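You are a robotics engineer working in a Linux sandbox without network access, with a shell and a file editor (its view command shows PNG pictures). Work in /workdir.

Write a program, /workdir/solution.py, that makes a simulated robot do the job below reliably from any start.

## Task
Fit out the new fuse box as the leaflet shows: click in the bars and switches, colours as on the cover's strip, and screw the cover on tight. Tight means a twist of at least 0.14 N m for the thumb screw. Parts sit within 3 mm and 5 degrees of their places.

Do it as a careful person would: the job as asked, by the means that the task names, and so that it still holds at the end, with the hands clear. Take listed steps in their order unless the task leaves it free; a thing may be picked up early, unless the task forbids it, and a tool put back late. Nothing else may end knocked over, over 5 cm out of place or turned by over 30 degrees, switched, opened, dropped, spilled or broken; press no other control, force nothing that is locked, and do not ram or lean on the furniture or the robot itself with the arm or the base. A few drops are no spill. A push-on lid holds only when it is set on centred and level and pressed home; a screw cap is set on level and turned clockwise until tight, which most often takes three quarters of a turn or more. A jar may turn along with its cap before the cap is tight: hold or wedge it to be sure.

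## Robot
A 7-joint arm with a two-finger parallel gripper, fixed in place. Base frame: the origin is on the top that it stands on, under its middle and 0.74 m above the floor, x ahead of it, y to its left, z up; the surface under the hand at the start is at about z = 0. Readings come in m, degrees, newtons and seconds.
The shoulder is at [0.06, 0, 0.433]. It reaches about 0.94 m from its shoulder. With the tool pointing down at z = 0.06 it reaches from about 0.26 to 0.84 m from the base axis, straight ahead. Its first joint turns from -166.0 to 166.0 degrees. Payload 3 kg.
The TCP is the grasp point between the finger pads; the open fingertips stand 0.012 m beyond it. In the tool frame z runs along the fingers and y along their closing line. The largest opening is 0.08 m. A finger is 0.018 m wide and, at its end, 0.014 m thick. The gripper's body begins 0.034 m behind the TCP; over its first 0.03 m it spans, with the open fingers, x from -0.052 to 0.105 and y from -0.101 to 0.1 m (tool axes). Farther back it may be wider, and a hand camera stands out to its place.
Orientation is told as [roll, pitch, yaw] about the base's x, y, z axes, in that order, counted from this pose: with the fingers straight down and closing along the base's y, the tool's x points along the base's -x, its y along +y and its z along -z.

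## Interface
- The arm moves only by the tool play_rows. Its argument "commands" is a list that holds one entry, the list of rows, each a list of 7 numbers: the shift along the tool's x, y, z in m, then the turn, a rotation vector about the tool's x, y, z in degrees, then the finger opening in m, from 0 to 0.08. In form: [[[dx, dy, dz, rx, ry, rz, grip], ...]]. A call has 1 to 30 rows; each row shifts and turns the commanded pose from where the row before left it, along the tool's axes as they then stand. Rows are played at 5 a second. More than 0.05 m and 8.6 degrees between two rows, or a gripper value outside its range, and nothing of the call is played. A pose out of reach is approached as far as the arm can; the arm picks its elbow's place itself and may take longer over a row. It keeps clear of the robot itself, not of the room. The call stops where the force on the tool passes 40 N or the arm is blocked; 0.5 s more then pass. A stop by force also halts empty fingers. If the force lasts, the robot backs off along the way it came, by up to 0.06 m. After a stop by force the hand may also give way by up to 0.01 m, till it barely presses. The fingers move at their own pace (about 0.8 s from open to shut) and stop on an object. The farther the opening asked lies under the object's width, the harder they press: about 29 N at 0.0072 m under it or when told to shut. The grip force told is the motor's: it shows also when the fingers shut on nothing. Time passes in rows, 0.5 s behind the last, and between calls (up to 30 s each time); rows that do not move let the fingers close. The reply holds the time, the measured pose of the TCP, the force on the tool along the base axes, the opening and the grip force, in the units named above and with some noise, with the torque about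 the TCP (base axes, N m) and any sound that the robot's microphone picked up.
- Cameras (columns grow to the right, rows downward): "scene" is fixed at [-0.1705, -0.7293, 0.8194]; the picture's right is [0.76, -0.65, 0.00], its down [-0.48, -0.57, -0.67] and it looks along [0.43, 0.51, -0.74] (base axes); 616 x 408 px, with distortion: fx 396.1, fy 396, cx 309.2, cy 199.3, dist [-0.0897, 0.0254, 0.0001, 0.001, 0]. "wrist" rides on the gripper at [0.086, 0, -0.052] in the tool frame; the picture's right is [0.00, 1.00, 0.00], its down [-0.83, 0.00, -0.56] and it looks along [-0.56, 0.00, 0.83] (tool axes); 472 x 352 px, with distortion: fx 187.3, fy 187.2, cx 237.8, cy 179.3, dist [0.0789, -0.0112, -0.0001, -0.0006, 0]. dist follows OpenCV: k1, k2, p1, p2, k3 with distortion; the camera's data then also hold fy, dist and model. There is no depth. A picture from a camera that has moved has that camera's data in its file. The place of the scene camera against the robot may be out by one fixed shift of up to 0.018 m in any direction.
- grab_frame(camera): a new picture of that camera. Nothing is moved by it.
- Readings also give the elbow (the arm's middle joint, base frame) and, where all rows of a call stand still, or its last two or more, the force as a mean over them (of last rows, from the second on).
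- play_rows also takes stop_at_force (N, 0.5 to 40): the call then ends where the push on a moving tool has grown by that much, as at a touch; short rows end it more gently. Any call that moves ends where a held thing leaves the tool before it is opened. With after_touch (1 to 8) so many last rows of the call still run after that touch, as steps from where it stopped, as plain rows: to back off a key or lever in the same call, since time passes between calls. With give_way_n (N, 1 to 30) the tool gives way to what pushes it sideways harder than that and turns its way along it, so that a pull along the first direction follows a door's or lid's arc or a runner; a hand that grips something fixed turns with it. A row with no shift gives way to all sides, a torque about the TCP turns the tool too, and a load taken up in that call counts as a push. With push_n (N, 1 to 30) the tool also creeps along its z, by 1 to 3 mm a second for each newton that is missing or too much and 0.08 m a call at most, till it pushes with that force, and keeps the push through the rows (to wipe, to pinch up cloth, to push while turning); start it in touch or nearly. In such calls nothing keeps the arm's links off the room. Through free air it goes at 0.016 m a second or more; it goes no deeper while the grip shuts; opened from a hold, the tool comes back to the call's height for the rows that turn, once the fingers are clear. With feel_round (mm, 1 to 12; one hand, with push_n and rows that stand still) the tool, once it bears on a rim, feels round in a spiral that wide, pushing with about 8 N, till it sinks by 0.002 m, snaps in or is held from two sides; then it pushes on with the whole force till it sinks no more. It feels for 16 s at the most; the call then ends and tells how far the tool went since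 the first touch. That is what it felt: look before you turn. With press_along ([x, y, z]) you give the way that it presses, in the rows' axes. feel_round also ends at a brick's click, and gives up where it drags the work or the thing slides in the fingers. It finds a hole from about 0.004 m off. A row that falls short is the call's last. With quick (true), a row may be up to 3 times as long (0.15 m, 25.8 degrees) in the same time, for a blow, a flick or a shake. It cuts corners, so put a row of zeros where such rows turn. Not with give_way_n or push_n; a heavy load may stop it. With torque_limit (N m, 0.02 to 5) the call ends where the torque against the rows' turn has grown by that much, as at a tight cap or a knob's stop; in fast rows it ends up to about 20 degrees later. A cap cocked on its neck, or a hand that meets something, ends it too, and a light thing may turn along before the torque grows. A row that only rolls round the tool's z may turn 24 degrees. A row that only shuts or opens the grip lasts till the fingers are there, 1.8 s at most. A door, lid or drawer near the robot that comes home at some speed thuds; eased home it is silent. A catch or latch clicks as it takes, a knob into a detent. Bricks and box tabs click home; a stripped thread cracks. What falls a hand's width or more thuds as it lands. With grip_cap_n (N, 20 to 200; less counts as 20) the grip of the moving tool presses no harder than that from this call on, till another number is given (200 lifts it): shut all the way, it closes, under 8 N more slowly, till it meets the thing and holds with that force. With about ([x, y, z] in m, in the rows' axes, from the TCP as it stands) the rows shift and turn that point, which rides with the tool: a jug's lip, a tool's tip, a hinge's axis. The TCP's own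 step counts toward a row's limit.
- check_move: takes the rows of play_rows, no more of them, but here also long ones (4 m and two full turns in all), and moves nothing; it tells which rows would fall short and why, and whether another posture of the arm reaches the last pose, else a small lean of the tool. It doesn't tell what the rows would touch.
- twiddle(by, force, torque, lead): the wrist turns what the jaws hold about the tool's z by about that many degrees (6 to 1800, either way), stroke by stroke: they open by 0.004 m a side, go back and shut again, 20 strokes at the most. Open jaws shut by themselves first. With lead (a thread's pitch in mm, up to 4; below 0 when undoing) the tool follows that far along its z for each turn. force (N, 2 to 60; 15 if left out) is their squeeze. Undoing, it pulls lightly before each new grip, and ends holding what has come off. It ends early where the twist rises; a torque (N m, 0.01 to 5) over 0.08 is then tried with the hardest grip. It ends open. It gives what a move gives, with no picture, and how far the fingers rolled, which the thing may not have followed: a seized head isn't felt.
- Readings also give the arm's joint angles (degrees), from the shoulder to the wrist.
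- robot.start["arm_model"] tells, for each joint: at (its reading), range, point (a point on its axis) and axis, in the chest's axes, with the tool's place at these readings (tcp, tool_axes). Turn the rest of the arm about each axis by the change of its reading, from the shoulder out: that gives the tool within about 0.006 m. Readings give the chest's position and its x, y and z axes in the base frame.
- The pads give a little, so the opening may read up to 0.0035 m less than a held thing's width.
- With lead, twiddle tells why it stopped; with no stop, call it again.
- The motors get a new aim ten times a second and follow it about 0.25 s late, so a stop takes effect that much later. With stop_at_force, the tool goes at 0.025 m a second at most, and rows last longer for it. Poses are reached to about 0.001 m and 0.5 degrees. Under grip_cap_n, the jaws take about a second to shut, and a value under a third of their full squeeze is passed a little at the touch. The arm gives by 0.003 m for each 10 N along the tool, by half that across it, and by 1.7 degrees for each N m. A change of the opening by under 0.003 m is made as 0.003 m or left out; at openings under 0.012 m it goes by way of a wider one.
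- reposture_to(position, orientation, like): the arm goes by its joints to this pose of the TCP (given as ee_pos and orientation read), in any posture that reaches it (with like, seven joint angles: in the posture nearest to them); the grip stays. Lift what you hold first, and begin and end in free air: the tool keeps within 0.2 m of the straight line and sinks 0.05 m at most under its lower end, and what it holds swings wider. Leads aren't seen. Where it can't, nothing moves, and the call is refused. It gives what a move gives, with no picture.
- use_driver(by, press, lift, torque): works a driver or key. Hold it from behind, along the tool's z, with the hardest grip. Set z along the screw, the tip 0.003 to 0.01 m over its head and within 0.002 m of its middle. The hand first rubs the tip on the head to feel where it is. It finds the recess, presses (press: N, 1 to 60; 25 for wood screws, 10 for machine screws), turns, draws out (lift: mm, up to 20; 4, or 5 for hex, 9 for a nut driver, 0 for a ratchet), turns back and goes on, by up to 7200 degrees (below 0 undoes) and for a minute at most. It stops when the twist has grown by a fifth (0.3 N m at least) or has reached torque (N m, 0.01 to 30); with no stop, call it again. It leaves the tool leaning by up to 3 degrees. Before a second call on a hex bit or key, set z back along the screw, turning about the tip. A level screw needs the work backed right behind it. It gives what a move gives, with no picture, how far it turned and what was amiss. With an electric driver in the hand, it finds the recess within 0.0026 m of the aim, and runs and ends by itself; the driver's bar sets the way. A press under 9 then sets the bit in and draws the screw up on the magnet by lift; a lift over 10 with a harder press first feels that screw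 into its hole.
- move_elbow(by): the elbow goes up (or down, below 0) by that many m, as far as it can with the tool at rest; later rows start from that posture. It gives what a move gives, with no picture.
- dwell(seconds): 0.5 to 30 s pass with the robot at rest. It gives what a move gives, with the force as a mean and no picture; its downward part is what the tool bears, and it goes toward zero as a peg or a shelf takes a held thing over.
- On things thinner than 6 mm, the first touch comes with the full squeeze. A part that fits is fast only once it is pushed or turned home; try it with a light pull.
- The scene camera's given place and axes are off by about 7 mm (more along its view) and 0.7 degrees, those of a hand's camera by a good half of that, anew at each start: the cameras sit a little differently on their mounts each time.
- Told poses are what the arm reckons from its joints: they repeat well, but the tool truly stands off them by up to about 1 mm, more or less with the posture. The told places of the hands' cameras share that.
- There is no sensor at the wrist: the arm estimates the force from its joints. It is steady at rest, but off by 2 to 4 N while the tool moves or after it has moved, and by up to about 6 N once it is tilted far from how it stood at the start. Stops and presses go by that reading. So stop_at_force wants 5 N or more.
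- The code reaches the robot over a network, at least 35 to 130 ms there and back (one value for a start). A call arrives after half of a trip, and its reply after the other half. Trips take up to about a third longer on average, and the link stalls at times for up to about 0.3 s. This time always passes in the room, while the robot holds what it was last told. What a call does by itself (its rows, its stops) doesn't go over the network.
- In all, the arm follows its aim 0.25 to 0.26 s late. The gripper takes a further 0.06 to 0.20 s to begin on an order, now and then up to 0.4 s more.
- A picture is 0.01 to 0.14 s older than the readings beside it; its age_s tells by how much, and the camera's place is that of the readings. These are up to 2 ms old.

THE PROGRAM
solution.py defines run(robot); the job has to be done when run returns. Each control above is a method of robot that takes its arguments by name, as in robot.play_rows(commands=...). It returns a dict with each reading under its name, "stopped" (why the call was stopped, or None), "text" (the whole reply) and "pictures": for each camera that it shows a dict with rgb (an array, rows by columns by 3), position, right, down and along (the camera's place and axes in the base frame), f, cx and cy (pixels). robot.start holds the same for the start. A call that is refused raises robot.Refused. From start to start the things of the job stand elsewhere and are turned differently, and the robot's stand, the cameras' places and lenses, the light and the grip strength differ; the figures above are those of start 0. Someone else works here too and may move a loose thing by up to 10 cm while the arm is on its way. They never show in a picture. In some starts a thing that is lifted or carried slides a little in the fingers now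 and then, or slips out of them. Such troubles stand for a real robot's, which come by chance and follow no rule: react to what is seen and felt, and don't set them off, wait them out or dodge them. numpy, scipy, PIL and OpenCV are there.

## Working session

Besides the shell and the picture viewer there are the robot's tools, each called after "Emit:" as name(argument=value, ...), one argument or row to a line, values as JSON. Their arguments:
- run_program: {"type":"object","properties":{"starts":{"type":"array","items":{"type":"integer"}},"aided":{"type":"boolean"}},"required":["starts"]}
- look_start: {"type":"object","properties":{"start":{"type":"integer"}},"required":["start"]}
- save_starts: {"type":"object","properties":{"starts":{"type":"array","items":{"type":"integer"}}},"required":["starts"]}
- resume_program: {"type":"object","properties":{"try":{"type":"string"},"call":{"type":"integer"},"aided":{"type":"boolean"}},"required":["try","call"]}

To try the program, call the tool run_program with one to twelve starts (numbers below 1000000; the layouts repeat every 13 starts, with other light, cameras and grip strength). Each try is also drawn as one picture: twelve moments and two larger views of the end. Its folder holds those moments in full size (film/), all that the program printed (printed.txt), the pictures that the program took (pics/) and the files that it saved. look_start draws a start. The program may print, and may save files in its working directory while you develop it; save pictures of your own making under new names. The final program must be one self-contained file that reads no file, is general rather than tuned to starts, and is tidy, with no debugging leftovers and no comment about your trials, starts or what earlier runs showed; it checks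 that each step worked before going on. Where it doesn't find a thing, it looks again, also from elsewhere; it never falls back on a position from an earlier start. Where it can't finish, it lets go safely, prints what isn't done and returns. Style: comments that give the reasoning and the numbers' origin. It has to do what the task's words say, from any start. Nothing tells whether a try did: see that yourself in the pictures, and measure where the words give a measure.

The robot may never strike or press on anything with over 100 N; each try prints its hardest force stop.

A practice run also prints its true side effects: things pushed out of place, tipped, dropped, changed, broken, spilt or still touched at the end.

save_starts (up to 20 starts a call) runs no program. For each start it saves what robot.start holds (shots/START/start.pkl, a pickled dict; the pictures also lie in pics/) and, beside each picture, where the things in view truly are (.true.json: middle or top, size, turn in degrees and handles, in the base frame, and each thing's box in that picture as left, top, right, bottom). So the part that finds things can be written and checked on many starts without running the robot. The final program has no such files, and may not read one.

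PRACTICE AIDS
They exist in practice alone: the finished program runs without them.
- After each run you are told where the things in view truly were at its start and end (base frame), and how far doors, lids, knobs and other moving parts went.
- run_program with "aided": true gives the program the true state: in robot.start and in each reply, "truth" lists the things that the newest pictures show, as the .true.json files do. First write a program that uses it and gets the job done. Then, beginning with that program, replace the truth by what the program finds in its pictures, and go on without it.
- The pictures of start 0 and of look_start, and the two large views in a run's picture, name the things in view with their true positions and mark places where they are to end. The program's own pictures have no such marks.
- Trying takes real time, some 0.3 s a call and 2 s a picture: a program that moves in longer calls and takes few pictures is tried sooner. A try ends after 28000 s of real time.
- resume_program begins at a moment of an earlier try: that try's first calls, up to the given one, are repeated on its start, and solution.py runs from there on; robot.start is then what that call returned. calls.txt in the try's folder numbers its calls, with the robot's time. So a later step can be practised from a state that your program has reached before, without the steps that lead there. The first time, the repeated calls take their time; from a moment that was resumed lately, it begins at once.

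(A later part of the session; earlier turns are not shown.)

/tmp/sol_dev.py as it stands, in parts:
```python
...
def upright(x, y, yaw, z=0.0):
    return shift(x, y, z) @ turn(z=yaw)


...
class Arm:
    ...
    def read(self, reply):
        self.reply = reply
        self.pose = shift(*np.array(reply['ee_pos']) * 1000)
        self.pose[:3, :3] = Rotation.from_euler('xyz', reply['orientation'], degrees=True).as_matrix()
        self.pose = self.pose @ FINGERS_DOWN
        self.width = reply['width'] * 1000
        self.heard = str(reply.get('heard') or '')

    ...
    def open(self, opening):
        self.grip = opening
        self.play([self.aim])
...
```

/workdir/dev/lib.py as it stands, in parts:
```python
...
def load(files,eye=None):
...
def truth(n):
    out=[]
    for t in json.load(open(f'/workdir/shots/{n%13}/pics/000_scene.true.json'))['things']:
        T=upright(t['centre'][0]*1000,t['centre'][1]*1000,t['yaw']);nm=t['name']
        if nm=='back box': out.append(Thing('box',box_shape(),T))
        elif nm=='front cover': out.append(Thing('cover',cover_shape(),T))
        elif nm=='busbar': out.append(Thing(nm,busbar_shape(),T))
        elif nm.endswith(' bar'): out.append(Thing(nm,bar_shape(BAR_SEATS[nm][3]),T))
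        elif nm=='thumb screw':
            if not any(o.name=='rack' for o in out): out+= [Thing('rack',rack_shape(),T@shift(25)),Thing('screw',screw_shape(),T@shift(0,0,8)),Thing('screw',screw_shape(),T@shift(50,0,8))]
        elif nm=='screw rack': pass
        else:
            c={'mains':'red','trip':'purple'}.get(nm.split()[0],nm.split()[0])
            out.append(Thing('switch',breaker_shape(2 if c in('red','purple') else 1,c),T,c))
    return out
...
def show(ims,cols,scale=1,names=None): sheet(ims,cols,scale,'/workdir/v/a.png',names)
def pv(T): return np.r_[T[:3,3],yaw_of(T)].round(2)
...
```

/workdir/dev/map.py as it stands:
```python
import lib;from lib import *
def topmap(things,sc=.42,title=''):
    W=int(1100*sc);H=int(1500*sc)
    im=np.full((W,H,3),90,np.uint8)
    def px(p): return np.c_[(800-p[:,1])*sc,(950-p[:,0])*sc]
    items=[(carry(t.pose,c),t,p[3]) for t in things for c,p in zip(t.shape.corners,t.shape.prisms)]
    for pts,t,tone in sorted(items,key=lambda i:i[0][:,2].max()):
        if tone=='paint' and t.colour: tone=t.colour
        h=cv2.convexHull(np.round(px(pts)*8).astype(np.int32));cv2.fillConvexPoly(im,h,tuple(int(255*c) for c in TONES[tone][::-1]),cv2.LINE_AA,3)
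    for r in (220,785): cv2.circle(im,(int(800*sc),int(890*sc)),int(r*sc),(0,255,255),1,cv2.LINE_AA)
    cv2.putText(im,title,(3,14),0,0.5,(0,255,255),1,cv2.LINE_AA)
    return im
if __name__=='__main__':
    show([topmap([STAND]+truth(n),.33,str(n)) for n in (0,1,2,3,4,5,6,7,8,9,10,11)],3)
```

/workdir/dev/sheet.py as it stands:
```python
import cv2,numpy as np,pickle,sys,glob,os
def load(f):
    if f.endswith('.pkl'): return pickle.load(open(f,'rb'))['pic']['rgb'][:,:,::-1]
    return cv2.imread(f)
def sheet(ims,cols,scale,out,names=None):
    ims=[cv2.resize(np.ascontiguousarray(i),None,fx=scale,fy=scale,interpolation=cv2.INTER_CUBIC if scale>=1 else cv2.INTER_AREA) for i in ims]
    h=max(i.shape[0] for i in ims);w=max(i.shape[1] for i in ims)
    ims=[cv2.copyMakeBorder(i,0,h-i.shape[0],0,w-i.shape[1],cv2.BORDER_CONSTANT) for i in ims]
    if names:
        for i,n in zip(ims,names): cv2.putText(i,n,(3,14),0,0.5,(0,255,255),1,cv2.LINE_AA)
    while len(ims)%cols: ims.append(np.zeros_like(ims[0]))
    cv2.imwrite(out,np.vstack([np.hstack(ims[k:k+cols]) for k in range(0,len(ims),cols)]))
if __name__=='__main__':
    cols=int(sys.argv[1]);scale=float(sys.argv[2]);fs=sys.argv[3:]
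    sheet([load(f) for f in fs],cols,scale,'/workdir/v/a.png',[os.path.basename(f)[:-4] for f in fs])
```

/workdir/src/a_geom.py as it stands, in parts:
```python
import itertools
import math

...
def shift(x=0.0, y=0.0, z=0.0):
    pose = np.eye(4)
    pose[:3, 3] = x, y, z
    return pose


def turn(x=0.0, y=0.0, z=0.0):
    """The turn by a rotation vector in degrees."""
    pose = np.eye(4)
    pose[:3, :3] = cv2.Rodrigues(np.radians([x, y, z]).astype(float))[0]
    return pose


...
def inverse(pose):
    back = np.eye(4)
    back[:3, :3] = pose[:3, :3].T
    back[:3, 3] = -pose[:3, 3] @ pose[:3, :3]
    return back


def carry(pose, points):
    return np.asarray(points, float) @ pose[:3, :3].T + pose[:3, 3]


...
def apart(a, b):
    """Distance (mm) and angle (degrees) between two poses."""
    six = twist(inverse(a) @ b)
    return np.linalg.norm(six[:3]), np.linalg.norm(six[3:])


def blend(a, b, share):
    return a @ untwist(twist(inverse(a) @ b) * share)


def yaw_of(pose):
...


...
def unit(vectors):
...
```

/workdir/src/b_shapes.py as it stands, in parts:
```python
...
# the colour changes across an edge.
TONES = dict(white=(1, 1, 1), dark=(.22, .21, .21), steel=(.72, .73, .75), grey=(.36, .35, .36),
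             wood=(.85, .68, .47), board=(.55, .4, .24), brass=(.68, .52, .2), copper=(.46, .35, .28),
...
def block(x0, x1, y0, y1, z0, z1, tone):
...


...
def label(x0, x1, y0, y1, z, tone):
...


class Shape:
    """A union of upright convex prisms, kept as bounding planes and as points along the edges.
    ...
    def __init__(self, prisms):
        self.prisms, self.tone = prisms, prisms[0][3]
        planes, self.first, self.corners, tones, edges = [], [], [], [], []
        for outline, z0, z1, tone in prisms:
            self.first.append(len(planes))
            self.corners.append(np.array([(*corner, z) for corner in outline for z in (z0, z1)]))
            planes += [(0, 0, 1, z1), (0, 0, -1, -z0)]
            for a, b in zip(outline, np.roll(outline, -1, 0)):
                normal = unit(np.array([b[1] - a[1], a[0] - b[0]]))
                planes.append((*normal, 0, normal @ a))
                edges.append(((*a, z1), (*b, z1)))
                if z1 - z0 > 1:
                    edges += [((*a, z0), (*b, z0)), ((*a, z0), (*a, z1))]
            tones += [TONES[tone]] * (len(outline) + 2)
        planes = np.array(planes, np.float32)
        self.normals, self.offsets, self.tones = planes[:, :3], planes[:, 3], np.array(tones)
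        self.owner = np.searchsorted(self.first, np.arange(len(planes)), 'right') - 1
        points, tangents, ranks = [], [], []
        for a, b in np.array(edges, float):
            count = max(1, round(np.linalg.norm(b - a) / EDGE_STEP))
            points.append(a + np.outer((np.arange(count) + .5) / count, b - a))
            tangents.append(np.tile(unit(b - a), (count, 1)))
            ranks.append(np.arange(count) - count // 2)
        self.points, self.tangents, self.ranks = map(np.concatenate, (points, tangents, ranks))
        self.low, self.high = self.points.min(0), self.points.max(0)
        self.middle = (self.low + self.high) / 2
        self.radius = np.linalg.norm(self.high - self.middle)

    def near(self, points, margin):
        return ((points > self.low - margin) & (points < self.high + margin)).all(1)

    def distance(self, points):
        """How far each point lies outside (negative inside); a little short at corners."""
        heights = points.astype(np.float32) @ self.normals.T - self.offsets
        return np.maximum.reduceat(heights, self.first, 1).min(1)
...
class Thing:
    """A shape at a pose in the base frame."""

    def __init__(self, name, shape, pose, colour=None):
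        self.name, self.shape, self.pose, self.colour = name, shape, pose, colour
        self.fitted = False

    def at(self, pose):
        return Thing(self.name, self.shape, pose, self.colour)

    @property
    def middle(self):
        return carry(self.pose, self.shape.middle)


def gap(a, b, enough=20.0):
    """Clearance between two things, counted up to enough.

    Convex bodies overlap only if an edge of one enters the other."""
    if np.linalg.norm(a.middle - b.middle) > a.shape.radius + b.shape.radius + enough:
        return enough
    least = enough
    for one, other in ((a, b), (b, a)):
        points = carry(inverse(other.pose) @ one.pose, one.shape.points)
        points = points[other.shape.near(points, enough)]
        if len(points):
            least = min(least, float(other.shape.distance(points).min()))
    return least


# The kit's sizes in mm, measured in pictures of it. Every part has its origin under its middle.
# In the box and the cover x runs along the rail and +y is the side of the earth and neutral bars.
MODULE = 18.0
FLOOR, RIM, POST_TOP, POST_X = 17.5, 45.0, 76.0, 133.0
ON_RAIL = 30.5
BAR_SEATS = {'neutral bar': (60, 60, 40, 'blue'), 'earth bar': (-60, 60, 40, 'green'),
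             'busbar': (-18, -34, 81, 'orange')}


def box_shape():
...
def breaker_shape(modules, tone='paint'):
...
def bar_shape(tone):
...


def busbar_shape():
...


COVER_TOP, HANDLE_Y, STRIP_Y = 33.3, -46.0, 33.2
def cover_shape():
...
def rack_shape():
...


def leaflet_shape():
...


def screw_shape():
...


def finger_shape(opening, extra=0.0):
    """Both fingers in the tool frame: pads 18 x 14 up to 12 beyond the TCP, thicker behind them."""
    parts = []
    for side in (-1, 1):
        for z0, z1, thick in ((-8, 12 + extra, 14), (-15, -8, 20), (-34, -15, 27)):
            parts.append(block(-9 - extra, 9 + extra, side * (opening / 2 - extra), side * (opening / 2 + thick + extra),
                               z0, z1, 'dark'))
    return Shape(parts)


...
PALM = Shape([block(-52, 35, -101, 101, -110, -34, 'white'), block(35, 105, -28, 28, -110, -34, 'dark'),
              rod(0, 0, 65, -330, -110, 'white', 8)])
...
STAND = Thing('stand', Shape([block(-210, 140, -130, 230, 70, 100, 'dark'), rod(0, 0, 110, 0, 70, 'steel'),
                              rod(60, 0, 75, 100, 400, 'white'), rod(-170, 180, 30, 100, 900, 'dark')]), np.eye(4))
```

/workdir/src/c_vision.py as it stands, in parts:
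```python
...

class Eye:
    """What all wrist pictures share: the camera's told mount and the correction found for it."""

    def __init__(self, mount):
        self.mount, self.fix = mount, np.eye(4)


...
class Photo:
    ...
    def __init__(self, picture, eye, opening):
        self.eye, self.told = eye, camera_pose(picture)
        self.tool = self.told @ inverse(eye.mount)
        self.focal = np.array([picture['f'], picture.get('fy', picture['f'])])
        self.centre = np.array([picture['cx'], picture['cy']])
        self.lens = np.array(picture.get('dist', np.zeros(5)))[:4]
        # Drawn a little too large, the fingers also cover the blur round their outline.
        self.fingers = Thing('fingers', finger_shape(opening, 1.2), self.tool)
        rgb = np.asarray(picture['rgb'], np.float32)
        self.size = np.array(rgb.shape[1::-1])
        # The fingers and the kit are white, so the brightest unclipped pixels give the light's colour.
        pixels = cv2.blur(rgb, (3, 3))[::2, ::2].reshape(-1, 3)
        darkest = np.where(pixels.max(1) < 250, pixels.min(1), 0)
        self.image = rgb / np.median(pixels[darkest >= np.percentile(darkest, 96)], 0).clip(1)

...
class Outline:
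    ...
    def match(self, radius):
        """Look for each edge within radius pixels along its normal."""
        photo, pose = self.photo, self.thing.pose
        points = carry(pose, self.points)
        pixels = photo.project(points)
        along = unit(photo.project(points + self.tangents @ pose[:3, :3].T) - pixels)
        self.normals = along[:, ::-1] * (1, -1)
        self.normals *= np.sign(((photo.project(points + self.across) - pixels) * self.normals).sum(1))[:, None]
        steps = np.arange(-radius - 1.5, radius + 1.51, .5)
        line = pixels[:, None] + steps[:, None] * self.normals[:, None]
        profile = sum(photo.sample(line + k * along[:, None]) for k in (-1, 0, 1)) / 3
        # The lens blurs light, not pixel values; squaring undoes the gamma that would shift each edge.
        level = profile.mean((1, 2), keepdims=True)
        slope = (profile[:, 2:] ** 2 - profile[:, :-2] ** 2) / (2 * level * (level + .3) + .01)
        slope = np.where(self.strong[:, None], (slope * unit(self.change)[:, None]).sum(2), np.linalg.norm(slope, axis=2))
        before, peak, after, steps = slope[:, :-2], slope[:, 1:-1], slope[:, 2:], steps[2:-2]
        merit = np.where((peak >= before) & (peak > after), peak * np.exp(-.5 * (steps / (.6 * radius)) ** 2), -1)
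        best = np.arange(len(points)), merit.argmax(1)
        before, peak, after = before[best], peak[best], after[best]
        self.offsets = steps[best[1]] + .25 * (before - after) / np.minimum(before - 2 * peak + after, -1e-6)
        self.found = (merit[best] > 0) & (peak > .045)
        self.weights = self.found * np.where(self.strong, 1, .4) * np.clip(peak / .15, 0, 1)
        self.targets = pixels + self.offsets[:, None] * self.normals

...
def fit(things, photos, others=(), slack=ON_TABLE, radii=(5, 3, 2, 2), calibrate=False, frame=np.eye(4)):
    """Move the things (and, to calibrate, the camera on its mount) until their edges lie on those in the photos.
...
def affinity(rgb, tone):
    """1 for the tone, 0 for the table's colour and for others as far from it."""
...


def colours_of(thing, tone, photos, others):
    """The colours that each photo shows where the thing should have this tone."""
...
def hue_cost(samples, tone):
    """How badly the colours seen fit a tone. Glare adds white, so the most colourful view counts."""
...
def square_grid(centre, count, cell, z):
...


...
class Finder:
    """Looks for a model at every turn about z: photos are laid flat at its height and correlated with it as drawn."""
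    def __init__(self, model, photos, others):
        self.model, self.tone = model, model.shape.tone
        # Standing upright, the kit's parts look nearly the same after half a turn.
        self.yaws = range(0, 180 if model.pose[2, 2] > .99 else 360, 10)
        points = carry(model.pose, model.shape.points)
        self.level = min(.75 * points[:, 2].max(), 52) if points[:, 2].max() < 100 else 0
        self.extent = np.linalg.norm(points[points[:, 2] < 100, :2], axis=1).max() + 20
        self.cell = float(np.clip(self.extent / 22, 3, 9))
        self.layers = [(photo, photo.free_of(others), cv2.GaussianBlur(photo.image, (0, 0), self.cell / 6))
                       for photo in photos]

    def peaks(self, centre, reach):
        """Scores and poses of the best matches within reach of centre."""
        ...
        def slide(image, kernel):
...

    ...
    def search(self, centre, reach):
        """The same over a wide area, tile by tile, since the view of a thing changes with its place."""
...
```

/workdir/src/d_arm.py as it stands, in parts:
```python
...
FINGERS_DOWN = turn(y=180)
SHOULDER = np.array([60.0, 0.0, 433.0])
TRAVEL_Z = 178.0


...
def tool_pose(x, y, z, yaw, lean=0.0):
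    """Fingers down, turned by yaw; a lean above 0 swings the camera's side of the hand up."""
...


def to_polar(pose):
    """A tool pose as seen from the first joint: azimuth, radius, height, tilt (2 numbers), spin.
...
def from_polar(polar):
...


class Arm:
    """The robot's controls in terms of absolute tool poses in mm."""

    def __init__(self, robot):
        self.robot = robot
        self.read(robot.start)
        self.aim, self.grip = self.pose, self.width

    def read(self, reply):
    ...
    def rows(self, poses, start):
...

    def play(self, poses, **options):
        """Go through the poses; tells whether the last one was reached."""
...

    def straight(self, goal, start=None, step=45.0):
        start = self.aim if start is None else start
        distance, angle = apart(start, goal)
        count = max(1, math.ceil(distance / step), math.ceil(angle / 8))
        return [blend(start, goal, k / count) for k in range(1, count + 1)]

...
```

View /workdir/v/a.png

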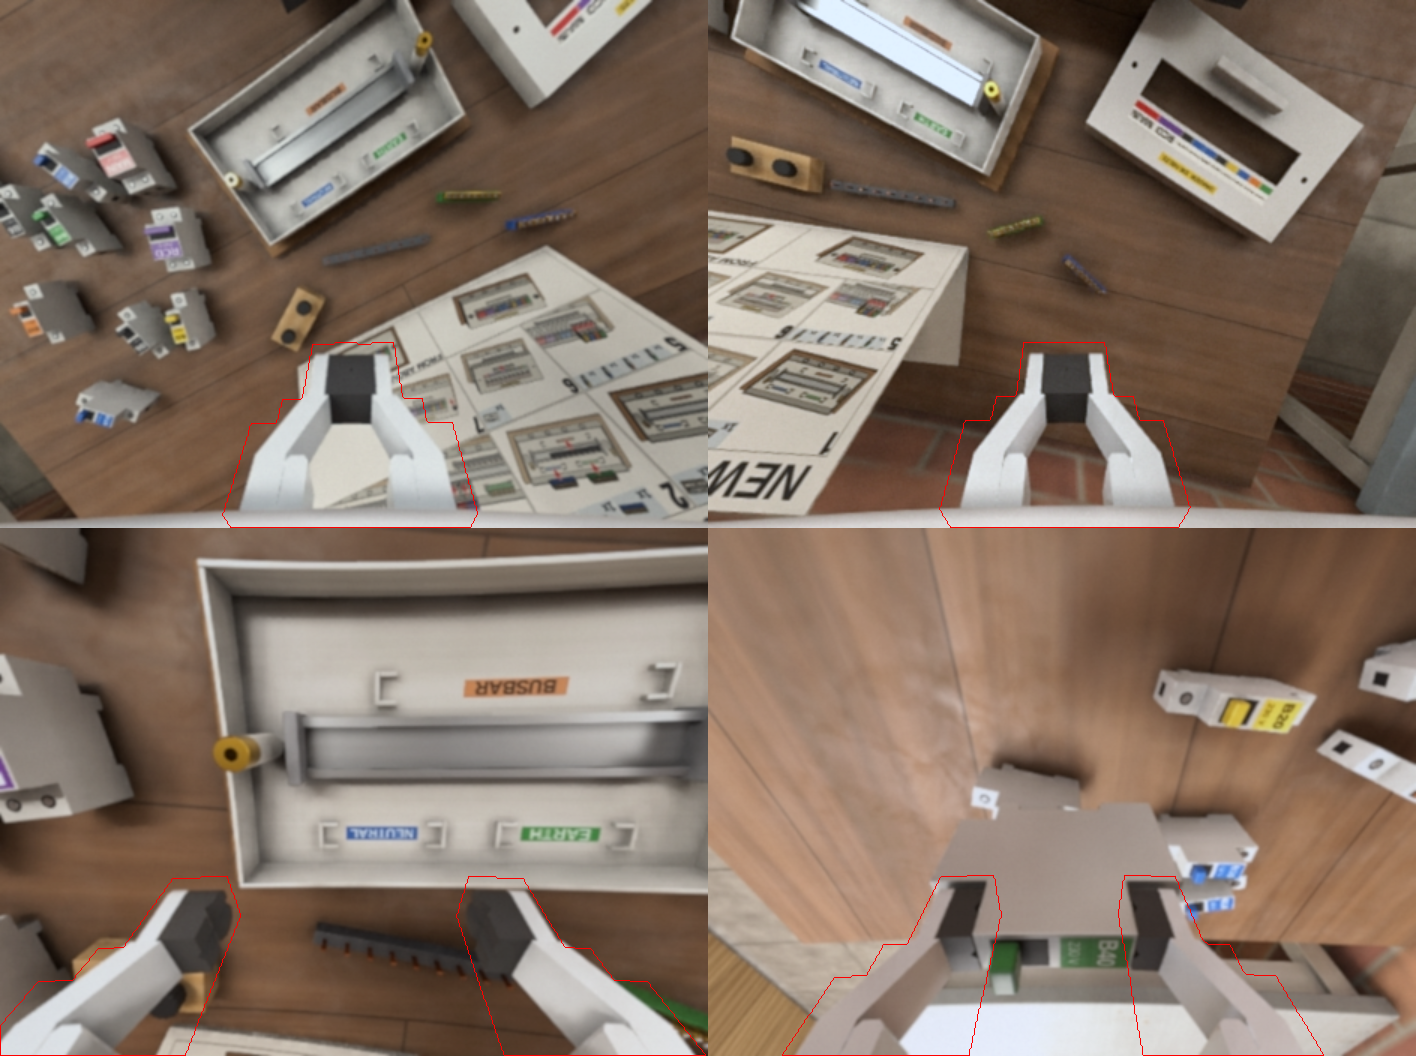

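```bash
cd /workdir; python - <<'E'
import re
s=open('src/b_shapes.py').read()
s=s.replace("steel=(.72, .73, .75)","steel=(.85, .86, .88)")
s=s.replace('''    """Both fingers in the tool frame: pads 18 x 14 up to 12 beyond the TCP, thicker behind them."""
    parts = []
''','''    """Both fingers in the tool frame: pads 18 x 14 up to 12 beyond the TCP, thicker behind them, then their slide."""
    parts = [block(-32, 32, -101, 101, -45, -34, 'dark')]
''')
open('src/b_shapes.py','w').write(s)
s=open('src/c_vision.py').read()
s=s.replace("(peak > .045)","(peak > THR[0])").replace("class Eye:","THR=[.045]\nclass Eye:")
open('src/c_vision.py','w').write(s)
E
cd dev; cat > t9.py <<'E'
import lib;from lib import *
F=pickle.load(open('fits010.pkl','rb'))
rng=np.random.default_rng(0)
for thr in (.045,.033,.025):
  THR[0]=thr;R={};Fa={}
  for n in range(13,25,2):
    ph=load(sorted(glob.glob(f'/workdir/runs/010_start{n}/ring*.pkl')));T=truth(n);ph[0].eye.fix=F[n][0]
    for t in T:
        if t.name=='screw': continue
        if t.name=='switch': t=Thing(t.name,breaker_shape(2 if t.colour in('red','purple') else 1),t.pose);o=[x for x in T if np.abs(x.pose-t.pose).max()>1e-6]
        else: o=[x for x in T if x is not t]
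        (s,),(c,)=fit([t],ph,o+[STAND]);R.setdefault(t.name,[]).append(s)
        if t.name!='switch' or rng.random()<.3:
            u=t.at(upright(rng.uniform(250,450),rng.uniform(-500,500),rng.uniform(0,360)));(s,),(c,)=fit([u],ph,[STAND])
            if c>30: Fa.setdefault(t.name,[]).append(s)
  print(thr);[print('  ',k,np.percentile(v,[0,25,50]).round(2),'false',np.percentile(Fa.get(k,[0]),[50,100]).round(2)) for k,v in R.items()]
E
python t9.py
```

```text
0.045
   box [0.82 0.85 0.87] false [0.05 0.16]
   cover [0.89 0.94 0.95] false [0.09 0.15]
   busbar [0.42 0.46 0.52] false [0.04 0.12]
   earth bar [0.58 0.67 0.69] false [0.02 0.04]
   neutral bar [0.   0.58 0.62] false [0.02 0.1 ]
   switch [0.55 0.75 0.81] false [0.05 0.14]
   rack [1. 1. 1.] false [0.16 0.35]
0.033
   box [0.82 0.85 0.87] false [0.1 0.2]
   cover [0.88 0.94 0.95] false [0.12 0.21]
   busbar [0.51 0.53 0.57] false [0.1  0.14]
   earth bar [0.61 0.71 0.72] false [0.11 0.2 ]
   neutral bar [0.   0.61 0.64] false [0.08 0.21]
   switch [0.6  0.76 0.82] false [0.1 0.2]
   rack [1. 1. 1.] false [0.2  0.36]
0.025
   box [0.82 0.85 0.87] false [0.1  0.16]
   cover [0.89 0.94 0.95] false [0.17 0.19]
   busbar [0.54 0.56 0.62] false [0.15 0.2 ]
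   earth bar [0.62 0.73 0.73] false [0.14 0.23]
   neutral bar [0.   0.61 0.65] false [0.08 0.14]
   switch [0.61 0.77 0.82] false [0.17 0.31]
   rack [1. 1. 1.] false [0.21 0.36]
```

```bash
cd /workdir; python - <<'E'
s=open('src/c_vision.py').read()
s=s.replace("(peak > THR[0])","(peak > .03)").replace("THR=[.045]\n","")
s=s.replace("Thing('fingers', finger_shape(opening, 1.2), self.tool)","Thing('fingers', finger_shape(round(opening), 1.2), self.tool)")
s=s.replace("""        self.level = min(.75 * points[:, 2].max(), 52) if points[:, 2].max() < 100 else 0
        self.extent = np.linalg.norm(points[points[:, 2] < 100, :2], axis=1).max() + 20""",
"""        self.level = min(.75 * points[:, 2].max(), 52) if points[:, 2].max() < 150 else 0
        self.extent = np.linalg.norm(points[points[:, 2] < 100, :2], axis=1).max() + 20""")
open('src/c_vision.py','w').write(s)
s=open('src/a_geom.py').read()
s=s.replace("import itertools\n","import collections\nimport functools\nimport itertools\n")
open('src/a_geom.py','w').write(s)
s=open('src/b_shapes.py').read()
s=s.replace("def finger_shape(","@functools.cache\ndef finger_shape(")
s=s.replace("""        self.radius = np.linalg.norm(self.high - self.middle)
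""","""        self.radius = np.linalg.norm(self.high - self.middle)
        self.vertices = np.concatenate(self.corners)

    def joined(self, other, pose):
        \"\"\"This shape with another standing upright in it.\"\"\"
        return Shape(self.prisms + [(outline @ pose[:2, :2].T + pose[:2, 3], z0 + pose[2, 3], z1 + pose[2, 3], tone)
                                    for outline, z0, z1, tone in other.prisms])
""")
s=s.replace('''    def __init__(self, name, shape, pose, colour=None):
        self.name, self.shape, self.pose, self.colour = name, shape, pose, colour
        self.fitted = False

    def at(self, pose):
        return Thing(self.name, self.shape, pose, self.colour)

    @property
    def middle(self):
        return carry(self.pose, self.shape.middle)
''','''    def __init__(self, name, shape, pose):
        self.name, self.shape, self.pose = name, shape, pose
        self.colours, self.lost = [], False

    def at(self, pose):
        return Thing(self.name, self.shape, pose)

    @property
    def middle(self):
        return carry(self.pose, self.shape.middle)

    @property
    def bounds(self):
        vertices = carry(self.pose, self.shape.vertices)
        return vertices.min(0), vertices.max(0)
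''')
s=s.replace('''def gap(a, b, enough=20.0):
    """Clearance between two things, counted up to enough.

    Convex bodies overlap only if an edge of one enters the other."""
    if np.linalg.norm(a.middle - b.middle) > a.shape.radius + b.shape.radius + enough:
        return enough
''','''def gap(a, b, enough=30.0):
    """Clearance between two things, counted up to enough.

    Convex bodies overlap only if an edge of one enters the other."""
    (low_a, high_a), (low_b, high_b) = a.bounds, b.bounds
    if max((low_a - high_b).max(), (low_b - high_a).max()) > enough:
        return enough
''')
s=s.replace('''    return least


# The kit''','''    return least


def room(things, others, enough=30.0):
    return min((gap(thing, other, enough) for thing in things for other in others), default=enough)


def lowest(things):
    return min(thing.bounds[0][2] for thing in things)


# The kit''')
open('src/b_shapes.py','w').write(s)

s=open('src/d_arm.py').read()
s=s.replace("TRAVEL_Z = 178.0\n","")
s=s.replace('''class Arm:''','''def ease(pose):
    """How far inside the arm's reach a tool pose lies (about mm; below 0: outside).

    In the arm's model the wrist's centre lies 207 behind the TCP and 88 to the shoulder's side,
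    and the elbow's range keeps it between 170 and 712 from the shoulder."""
    wrist = carry(pose, (0, 0, -206.8)) - SHOULDER
    along = wrist @ pose[:3, 2]
    span = math.hypot(along, math.sqrt(max(wrist @ wrist - along ** 2, 0)) - 88.3)
    spin = to_polar(pose)[5]
    return min(span - 172, 2 * (710 - span), 2 * (spin + 105), 2 * (195 - spin))


def straight(start, goal, step=45.0):
    distance, angle = apart(start, goal)
    count = max(1, math.ceil(distance / step), math.ceil(angle / 8))
    return [blend(start, goal, k / count) for k in range(1, count + 1)]


def arc(start, goal):
    """Poses from start to goal round the first joint, within the limits of a row (50 mm, 8.6 degrees)."""
    a, b = to_polar(start), to_polar(goal)
    for count in itertools.count(max(1, math.ceil(apart(start, goal)[1] / 8.3))):
        poses = [from_polar(a + (b - a) * k / count) for k in range(1, count)] + [goal]
        if (np.max([apart(p, q) for p, q in zip([start] + poses, poses)], 0) < (47, 8.3)).all():
            return poses


class Arm:''')
s=s[:s.index("    def straight(self")]+'''    def can(self, poses):
        picked = poses[::-math.ceil(len(poses) / 30)][::-1]
        return 'fall short' not in self.robot.check_move(commands=[self.rows(picked, self.aim)])['text']

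    def go(self, goal, step=45.0, **options):
        return self.play(straight(self.aim, goal, step), **options)

    def feel_to(self, goal):
        """Go slowly and stop at a touch; the force reading is up to 4 N off while the arm moves."""
        return self.go(goal, 4.0, stop_at_force=9)

    def settle(self, goal):
        """The arm lands some 0.3 mm off, differently each time; go again until it is nearer than that."""
        for _ in range(4):
            if np.linalg.norm((self.pose - goal)[:2, 3]) < .3:
                break
            self.go(goal)

    def press(self, force, rows=8, **options):
        """Creep straight down until the tool pushes with this force."""
        down = [float(v) for v in -self.aim[2, :3].round(4)]
        self.play([self.aim] * rows, push_n=force, press_along=down, **options)
        self.aim = self.pose

    def open(self, opening):
        self.grip = float(opening)
        self.play([self.aim])


'''
open('src/d_arm.py','w').write(s)
E
cat > src/e_bench.py <<'E'
# ------------------------------------------------------------------ what lies on the bench

NARROW, WIDE, SCREW, RACK = 'breaker', 'wide switch', 'thumb screw', 'screw rack'
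# The leaflet's list of parts: colour and width in modules of each switch.
SWITCHES = [('red', 2), ('purple', 2), ('green', 1), ('yellow', 1), ('orange', 1), *[('black', 1)] * 2, *[('blue', 1)] * 3]
# One model for each kind of thing, as it stands at the start, and how many the kit has.
MODELS = {model.name: model for model in (
    Thing('box', box_shape(), np.eye(4)), Thing('cover', cover_shape(), np.eye(4)),
    Thing('leaflet', leaflet_shape(), turn(x=60)), Thing(RACK, rack_shape(), np.eye(4)),
    Thing('neutral bar', bar_shape('blue'), np.eye(4)), Thing('earth bar', bar_shape('green'), np.eye(4)),
    Thing('busbar', busbar_shape(), np.eye(4)), Thing(WIDE, breaker_shape(2), np.eye(4)),
    Thing(NARROW, breaker_shape(1), np.eye(4)), Thing(SCREW, screw_shape(), np.eye(4)))}
KIT = {**dict.fromkeys(MODELS, 1), WIDE: 2, NARROW: 8, SCREW: 0}
RACK_HOLES = [shift(x, 0, 8) for x in (-25, 25)]


def evidence(share, count):
    """Above 1 for a real thing: clutter matches up to some 40 % of a model's edges, the thing itself 55 % and more."""
    return (share - .4) * math.sqrt(count) / 1.3


def candidates(model, photos, others, centre, reach, most=6):
    """Things like the model that the photos show round centre, each with the evidence for it."""
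    found = []
    finder = Finder(model, photos, others)
    coarse = round(finder.cell * 1.3)
    for _, pose in finder.search(centre, reach)[:most]:
        if finder.cell > 5:
            pose = max(finder.peaks(pose[:2, 3], 40), key=lambda peak: peak[0], default=(0, pose))[1]
        for flip in (0, 180) if len(finder.yaws) < 36 else (0,):
            thing = model.at(pose @ turn(z=flip))
            (share,), (count,) = fit([thing], photos, others, radii=(coarse, .7 * coarse, 3, 2, 2))
            if evidence(share, count) > 1 and room([thing], others, 0) > -3:
                colours = colours_of(thing, model.shape.tone, photos, others)
                if colours and np.median(affinity(np.concatenate(colours), model.shape.tone)) > .3:
                    found.append((evidence(share, count), thing))
    return sorted(found, key=lambda pair: -pair[0])


class Bench:
    """The loose things that have been found, kept up to date from wrist photos.

    A part that has been fitted becomes part of the box's shape."""

    def __init__(self):
        self.things, self.wanted = [], dict(KIT)

    def named(self, *names):
        return [thing for thing in self.things if thing.name in names]

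    @property
    def box(self):
        return self.named('box')[0]

    @property
    def tall(self):
        return [STAND] + self.named('leaflet')

    def but(self, *things):
        return [STAND] + [thing for thing in self.things if thing not in things and not thing.lost]

    def missing(self, names=KIT):
        return [name for name in names if len(self.named(name)) < self.wanted[name]]

    def discover(self, names, photos, centre=(400, 0), reach=700):
        """Add what the photos show of the kinds still missing, the surest first."""
        found = [pair for name in self.missing(names) for pair in candidates(
            MODELS[name], photos, self.but(), centre, reach, 4 + 5 * (self.wanted[name] - len(self.named(name))))]
        for _, thing in sorted(found, key=lambda pair: -pair[0]):
            if self.missing([thing.name]) and room([thing], self.but(), 0) > -3:
                self.things.append(thing)
                self.note_colour(thing, photos)
                if thing.name == RACK:
                    self.things += [MODELS[SCREW].at(thing.pose @ hole) for hole in RACK_HOLES]

    def note_colour(self, thing, photos):
        if thing.name in (NARROW, WIDE):
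            thing.colours += colours_of(thing, 'paint', photos, self.but(thing))

    def refresh(self, thing, photos):
        """Fit a thing anew. True if it is seen, False if it is gone, None if the photos can't tell."""
        others, tries = self.but(thing), []
        for flip in (0, 180) if thing.name in (NARROW, WIDE) and thing.pose[2, 2] > .9 else (0,):
            moved = thing.at(thing.pose @ turn(z=flip))
            (share,), (count,) = fit([moved], photos, others, (5, 5, .3, .05, .05, 4), (8, 5, 3, 2, 2))
            tries.append((share, count, moved.pose))
        share, count, pose = max(tries, key=lambda one: one[0])
        if evidence(share, count) > 1:
            thing.pose = pose
            self.note_colour(thing, photos)
            return True
        return False if count > 30 and share < .35 else None

    def join(self, thing, pose, shape=None):
        self.things.remove(thing)
        self.wanted[thing.name] -= 1
        self.box.shape = self.box.shape.joined(shape or thing.shape, pose)


def read_strip(cover, photos, others):
    """The switches' colours and places along the rail, as the cover's strip shows them."""
    colours = [colour for colour, modules in SWITCHES for _ in range(modules)]
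    places = (np.arange(len(colours)) - (len(colours) - 1) / 2) * MODULE
    costs = []
    for x in places:
        patch = Thing('patch', Shape([label(x - 6.5, x + 6.5, STRIP_Y - 2.5, STRIP_Y + 2.5, COVER_TOP, 'paint')]), cover.pose)
        samples = colours_of(patch, 'paint', photos, others)
        if not samples:
            return None
        costs.append([hue_cost(samples, colour) for colour in colours])
    order = [colours[k] for k in linear_sum_assignment(costs)[1]]
    slots = []
    while order:
        colour, modules = order[0], dict(SWITCHES)[order[0]]
        if order[:modules] != [colour] * modules:
            return None
        slots.append((colour, modules, places[:modules].mean()))
        order, places = order[modules:], places[modules:]
    return slots


E
cat > src/f_plan.py <<'E'
# ------------------------------------------------------------------ planning

# The tool's pose in the thing's frame, the thing's width there, and the opening to come with.
Grip = collections.namedtuple('Grip', 'pose width opening')
# The toggles of fitted switches and the stand's plate reach up to 100.
CLEAR_Z = 108.0
BARS = ('neutral bar', 'earth bar')

# How each part is held to be fitted: TCP, width, and the opening at which it is let go in the box.
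# A switch is held by its nose, a little to its free side, so that the fingers pass the last one's nose.
# The busbar's body lies too near the rail for a finger, so it is held by its middle pin.
FITTING = {**dict.fromkeys((NARROW, WIDE), ((-2.5, 0, 58), 45, 54)), **dict.fromkeys(BARS, ((0, 0, 22), 12, 17)),
           'busbar': ((0, 0, 29), 1.2, 5), 'cover': ((0, HANDLE_Y, 47), 10, 15), SCREW: ((0, 0, 32), 21.4, 28)}
# All pairs of faces by which a thing can be moved: their middle, the closing line's turn from y, their distance.
PINCHES = {
    **{name: [(0, 0, 53, 0, 45)] + [(0, y, z, 90, width) for y, z in ((0, 50), (0, 30), (-25, 28), (25, 28))]
       for name, width in ((NARROW, 17.7), (WIDE, 35.7))},
    **dict.fromkeys(BARS, [(x, 0, 10, 0, 12) for x in (0, -28, 28)] + [(0, 0, 23, 90, 74.4)]),
    'busbar': [(x, 0, 21, 0, 1.2) for x in (0, -18, 18)],
    'cover': [(x, HANDLE_Y, 43, 0, 10) for x in (0, -35, 35)] + [(x, 54.2, 28, 0, 61.6) for x in (0, -70, 70)]
    + [(x, 0, 28, 90, 41) for x in (-129.5, 129.5)],
    'box': [(x, y, 38, 0, 3) for x in range(-120, 121, 20) for y in (-83.5, 83.5)]
    + [(x, y, 38, 90, 3) for x in (-148.5, 148.5) for y in (-55, -35, 35, 55)]}


def hand(tool, opening):
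    return [Thing('fingers', finger_shape(round(opening)), tool), Thing('palm', PALM, tool)]


def fitting_grips(thing):
    point, width, least = FITTING[thing.name]
    return [Grip(tool_pose(*point, yaw), width, opening) for yaw in range(0, 360, 30 if thing.name == SCREW else 180)
            for opening in (width + 16, least)]


def any_grips(thing, most_lean=35):
    """Grips from above, leaning about the closing line, each as deep as the thing and the table allow."""
    grips = []
    for *point, across, width in PINCHES[thing.name]:
        for lean, flip in itertools.product(range(-180, 180, 10), (0, 180)):
            pose = shift(*point) @ turn(z=across) @ turn(y=lean) @ FINGERS_DOWN @ turn(z=flip)
            if -(thing.pose @ pose)[2, 2] > math.cos(math.radians(most_lean)):
                opening = min(width + 14, 80)
                for back in (0, 4, 8, 12):
                    parts = hand(thing.pose @ pose @ shift(z=-back), opening)
                    if lowest(parts) > 1.5 and room(parts, [thing], 3) > 1.5:
                        grips.append(Grip(pose @ shift(z=-back), width, opening))
                        break
    return grips


def raised(tool, opening, load=None):
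    """The tool's pose lifted until hand and load (given in the tool's frame) clear all that lies on the bench."""
    parts = hand(tool, opening) + ([load.at(tool @ load.pose)] if load else [])
    return shift(z=max(0, CLEAR_Z - lowest(parts))) @ tool


def leeway(thing, grip, others, lifted=True):
    """With how much to spare (about mm, up to 20) the hand gets down to this grip and up again."""
    tool, load = thing.pose @ grip.pose, thing.at(inverse(grip.pose)) if lifted else None
    top = raised(tool, grip.opening, load)
    spare = min(ease(tool), ease(top), 20)
    if spare > 0:
        fingers, palm = hand(tool, grip.opening)
        # The arm keeps its hand some 25 mm from its own stand.
        spare = min(spare, 4 * room([fingers], others, 5), 10 * lowest([fingers, palm]), 2 * (room([palm], others, 12) - 2),
                    gap(palm, STAND, 45) - 25)
    if spare > 0 and lifted:
        overhanging = [other for other in others if other.name in ('stand', 'leaflet')]
        spare = min(spare, 2 * room([thing.at(shift(z=z) @ thing.pose) for z in (0, 50, 100)], overhanging, 12) - 4)
    return spare


def seat_leeway(thing, grip, seat, tall):
    """The same at the thing's seat; a screw may go in at any turn."""
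    turns = (yaw_of(grip.pose @ FINGERS_DOWN) + flip for flip in (0, 180)) if thing.name == SCREW else (0,)
    return max(leeway(thing.at(seat @ turn(z=-yaw)), grip, tall) for yaw in turns)


def route(start, goal, opening, load, tall):
    """Poses from start up, across and down to goal, clear of the stand and the leaflet; None if there are none."""
    first, last = raised(start, opening, load), raised(goal, opening, load)
    middle = (to_polar(first) + to_polar(last)) / 2
    least_ease = min(0, ease(first) - 1)

    def clear(tool):
        parts = hand(tool, opening) + ([load.at(tool @ load.pose)] if load else [])
        return ease(tool) > least_ease and lowest(parts) > CLEAR_Z - 4 and room(parts, tall, 6) > 4

    for rise, radius in itertools.product((0, 50, 130, 200), (max(middle[1], 300), 340, 400, 290)):
        between = from_polar([middle[0], radius, max(first[2, 3], last[2, 3]) + rise, *middle[3:]])
        across = arc(first, between) + arc(between, last)
        if all(map(clear, across)):
            # Repeated poses keep the lagging arm from cutting the corners.
            return straight(start, first) + [first] + across + [last] + straight(last, goal)
    return None


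def free_spots(thing, others, table, yaw):
    """The thing standing upright on the table with room round it, the nearest places first."""
    points = square_grid(thing.middle, 22, 30, 0).reshape(-1, 3)[:, :2]
    for point in points[np.argsort(np.linalg.norm(points - thing.middle[:2], axis=1))]:
        if cv2.pointPolygonTest(table, tuple(map(float, point)), True) > 20 and 280 < np.linalg.norm(point - SHOULDER[:2]) < 740:
            for extra in (0, 30, -30, 60, -60, 90):
                placed = thing.at(upright(*point, yaw + extra))
                if room([placed], others, 16) > 15:
                    yield placed


def sweep(thing, offset):
    return [thing.at(shift(*offset * share) @ thing.pose) for share in np.linspace(0, 1, 6)[1:]]


def drags(thing, merit, fixed, others, table):
    """Ways to slide a large thing over the table, the best first: its offset, and the grip to do it with."""
    grips = [grip for grip in any_grips(thing) if leeway(thing, grip, others, False) > 0]
    offsets = [offset for offset in square_grid((0, 0), 11, 20, 0).reshape(-1, 3)
               if cv2.pointPolygonTest(table, tuple(map(float, (thing.middle + offset)[:2])), True) > 30]
    # Keep 25 mm from what has to stay, or at least come no nearer to it.
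    margins = [min(25, gap(thing, other) - 1) for other in fixed]
    for offset in sorted(offsets, key=lambda offset: .03 * np.linalg.norm(offset) - merit(shift(*offset) @ thing.pose)):
        path = sweep(thing, offset)
        if all(room(path[::-1], [other], margin + 1) > margin for other, margin in zip(fixed, margins)):
            direction = unit(offset)

            def awkwardness(grip):
                """A pull through the middle, from the leading side, with a straight hand, doesn't turn the thing."""
                tool = thing.pose @ grip.pose
                lever = tool[:3, 3] - thing.middle
                return abs(np.cross(lever, direction)[2]) - .3 * lever @ direction + 300 * (1 + tool[2, 2]) - ease(tool) / 20

            for grip in sorted(grips, key=awkwardness):
                if all(leeway(moved, grip, others, False) > 0 for moved in path[::-2]):
                    yield offset, grip


def bar_seat(name):
    return shift(*BAR_SEATS[name][:2], FLOOR)


# The places in the box that bound all the work on it.
KEY_SEATS = [*((name, bar_seat(name)) for name in BAR_SEATS), *((NARROW, shift(x, 0, ON_RAIL)) for x in (-99, 0, 99)),
             ('cover', shift(z=RIM)), *((SCREW, shift(x, 0, POST_TOP)) for x in (-POST_X, POST_X))]


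def box_merit(pose):
    """How well the arm reaches into a box at this pose, from the height of travel as well."""
    worst = 35
    for name, seat in KEY_SEATS:
        x, y, z = FITTING[name][0]
        tools = [pose @ seat @ tool_pose(x, y, z, yaw) for yaw in (0, 180)]
        worst = min(worst, max(min(ease(tool), ease(shift(z=CLEAR_Z - seat[2, 3]) @ tool)) for tool in tools))
    return worst


def box_leeway(pose, tall):
    return min(max(leeway(MODELS[name].at(pose @ seat), grip, tall) for grip in fitting_grips(MODELS[name])
                   if abs(grip.pose[1, 1]) > .99 and grip.opening == FITTING[name][2]) for name, seat in KEY_SEATS)


E
cd dev; python - <<'E'
s=open('lib.py').read()
s=s.replace("out.append(Thing('switch',breaker_shape(2 if c in('red','purple') else 1,c),T,c))","out.append(MODELS[WIDE if c in('red','purple') else NARROW].at(T));out[-1].colour=c")
s=s.replace("o.name=='rack'","o.name==RACK").replace("Thing('rack',","Thing(RACK,").replace("Thing('screw',","Thing(SCREW,")
open('lib.py','w').write(s)
s=open('map.py').read()
s=s.replace("tone=='paint' and t.colour","tone=='paint' and hasattr(t,'colour')")
open('map.py','w').write(s)
E
cat > t10.py <<'E'
import lib;from lib import *
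L={}
for n in range(13,25):
    ph=load(sorted(glob.glob(f'/workdir/runs/010_start{n}/ring*.pkl')));t0=time.time()
    b=Bench();b.discover(['box','cover'],ph);b.discover(['leaflet'],ph)
    print(n,[(t.name,pv(t.pose)) for t in b.things],round(time.time()-t0))
    if b.named('leaflet'): L[n%13]=b.named('leaflet')[0].pose
L[12]=L[11]
pickle.dump(L,open('leaf.pkl','wb'))
E
python t10.py | sed 's/array//g'
```

```text
13 [('cover', ([200.15, 333.42,   0.29, -80.12])), ('box', ([283.42, -70.64,   2.43, -91.37])), ('leaflet', ([ 511.14, -101.94,    1.5 ,  -87.81]))] 19
14 [('cover', ([180.68, 327.95,   8.51, -68.96])), ('box', ([228.71, -78.67,   5.77, -91.07])), ('leaflet', ([532.3 , -63.84,   0.67, -86.9 ]))] 18
15 [('box', ([ 537.32,  213.21,    1.56, -139.77])), ('leaflet', ([ 781.03,   27.28,    0.46, -132.26]))] 17
16 [('cover', ([238.92, 231.85,  -6.33, -74.74])), ('box', ([ 252.57, -147.54,   -5.64,  -85.69])), ('leaflet', ([ 537.43, -151.09,   -1.32,  -91.24]))] 19
17 [('cover', ([198.15, 320.62,  -4.59, -71.49])), ('box', ([268.78, -58.  ,  -3.82, -98.52])), ('leaflet', ([535.83, -59.56,  -1.57, -88.74]))] 19
18 [('cover', ([ 244.6 ,  252.03,   -7.61, -107.75])), ('box', ([ 258.78, -159.98,   -5.04, -102.92])), ('leaflet', ([-127.03, -385.15,   -0.  ,   89.84]))] 17
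19 [('cover', ([222.16, 184.65,   3.04, -83.25])), ('box', ([ 284.29, -175.1 ,    0.13,  -92.09])), ('leaflet', ([500.08, -96.05,  -0.12, -88.99]))] 18
20 [('cover', ([187.21, 343.84,  -2.29, -75.98])), ('box', ([247.75, -45.87,   1.38, -80.12])), ('leaflet', ([515.92, -33.75,   0.84, -80.3 ]))] 19
21 [('box', ([-222.96, -327.75,    0.  ,   89.88])), ('leaflet', ([510.91,  -7.41,   0.63, -89.72]))] 20
22 [('cover', ([ 185.66,  338.83,    7.79, -100.27])), ('box', ([257.23, -58.78,   6.29, -85.35])), ('leaflet', ([277.54, 795.62,  -0.08,   0.2 ]))] 18
23 [('cover', ([178.54, 341.75,  -2.67, -65.51])), ('box', ([275.56, -34.45,   0.98, -93.86])), ('leaflet', ([-123.32, -395.62,    0.  ,   89.83]))] 19
24 [('cover', ([-16.16, 280.31,  -1.78,  -7.41])), ('box', ([341.16, 249.98,  -3.36,   5.05])), ('leaflet', ([343.18, 524.3 ,  -0.44,  -5.88]))] 17
```

```bash
cd /workdir/dev; cat > t11.py <<'E'
import lib;from lib import *
ims=[]
for n,names in ((21,('box','cover')),(22,('leaflet',)),(15,('cover',))):
    ph=load(sorted(glob.glob(f'/workdir/runs/010_start{n}/ring*.pkl')))
    for nm in names:
        print(n,nm,[(round(s,2),pv(p)[[0,1,3]].round()) for s,p in Finder(MODELS[nm],ph,[STAND]).search((400,0),700)[:5]])
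        print('   ',[(round(e,1),pv(t.pose).round()) for e,t in candidates(MODELS[nm],ph,[STAND],(400,0),700,9)])
    ims+=[(p.image[:,:,::-1]*215).clip(0,255).astype(np.uint8) for p in ph]
show(ims,5,.62)
E
python t11.py | sed 's/array//g;s/np.float64//g'
```

```text
21 box [((0.69), ([220., 340., 110.])), ((0.66), ([220., 306., 110.])), ((0.66), ([256., -45.,  90.])), ((0.59), ([229., 835.,   0.])), ((0.54), ([328., 826., 170.]))]
    [((2.5), ([-223., -328.,    0.,   90.])), ((1.9), ([246., -54.,   2., -85.])), ((1.8), ([-223., -328.,    0.,  -90.])), ((1.6), ([244., -54.,   2.,  96.]))]
21 cover [((0.81), ([216., 329., 110.])), ((0.66), ([251., -52.,  90.])), ((0.5), ([190., -61.,  90.])), ((0.46), ([584.,  61.,  90.])), ((0.44), ([417.,  17.,  90.]))]
    []
22 leaflet [((0.73), ([265., 794.,   0.])), ((0.63), ([-133.,  342.,  -90.])), ((0.62), ([-124.,  353.,   90.])), ((0.61), ([-151., -371.,  -90.])), ((0.58), ([ 247.,  911., -150.]))]
    [((3.8), ([278., 796.,  -0.,   0.])), ((2.0), ([-141., -493.,   -0.,   90.])), ((2.0), ([-147., -405.,    0.,  -90.])), ((1.9), ([-148., -417.,    0.,  -90.])), ((1.3), ([  75., -900.,    0.,  180.]))]
15 cover [((0.67), ([540., 210.,  40.])), ((0.47), ([ 645., -687.,   40.])), ((0.42), ([808., -61.,  50.])), ((0.41), ([505., 268.,  50.])), ((0.4), ([ 138., -399.,  140.]))]
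    []
```

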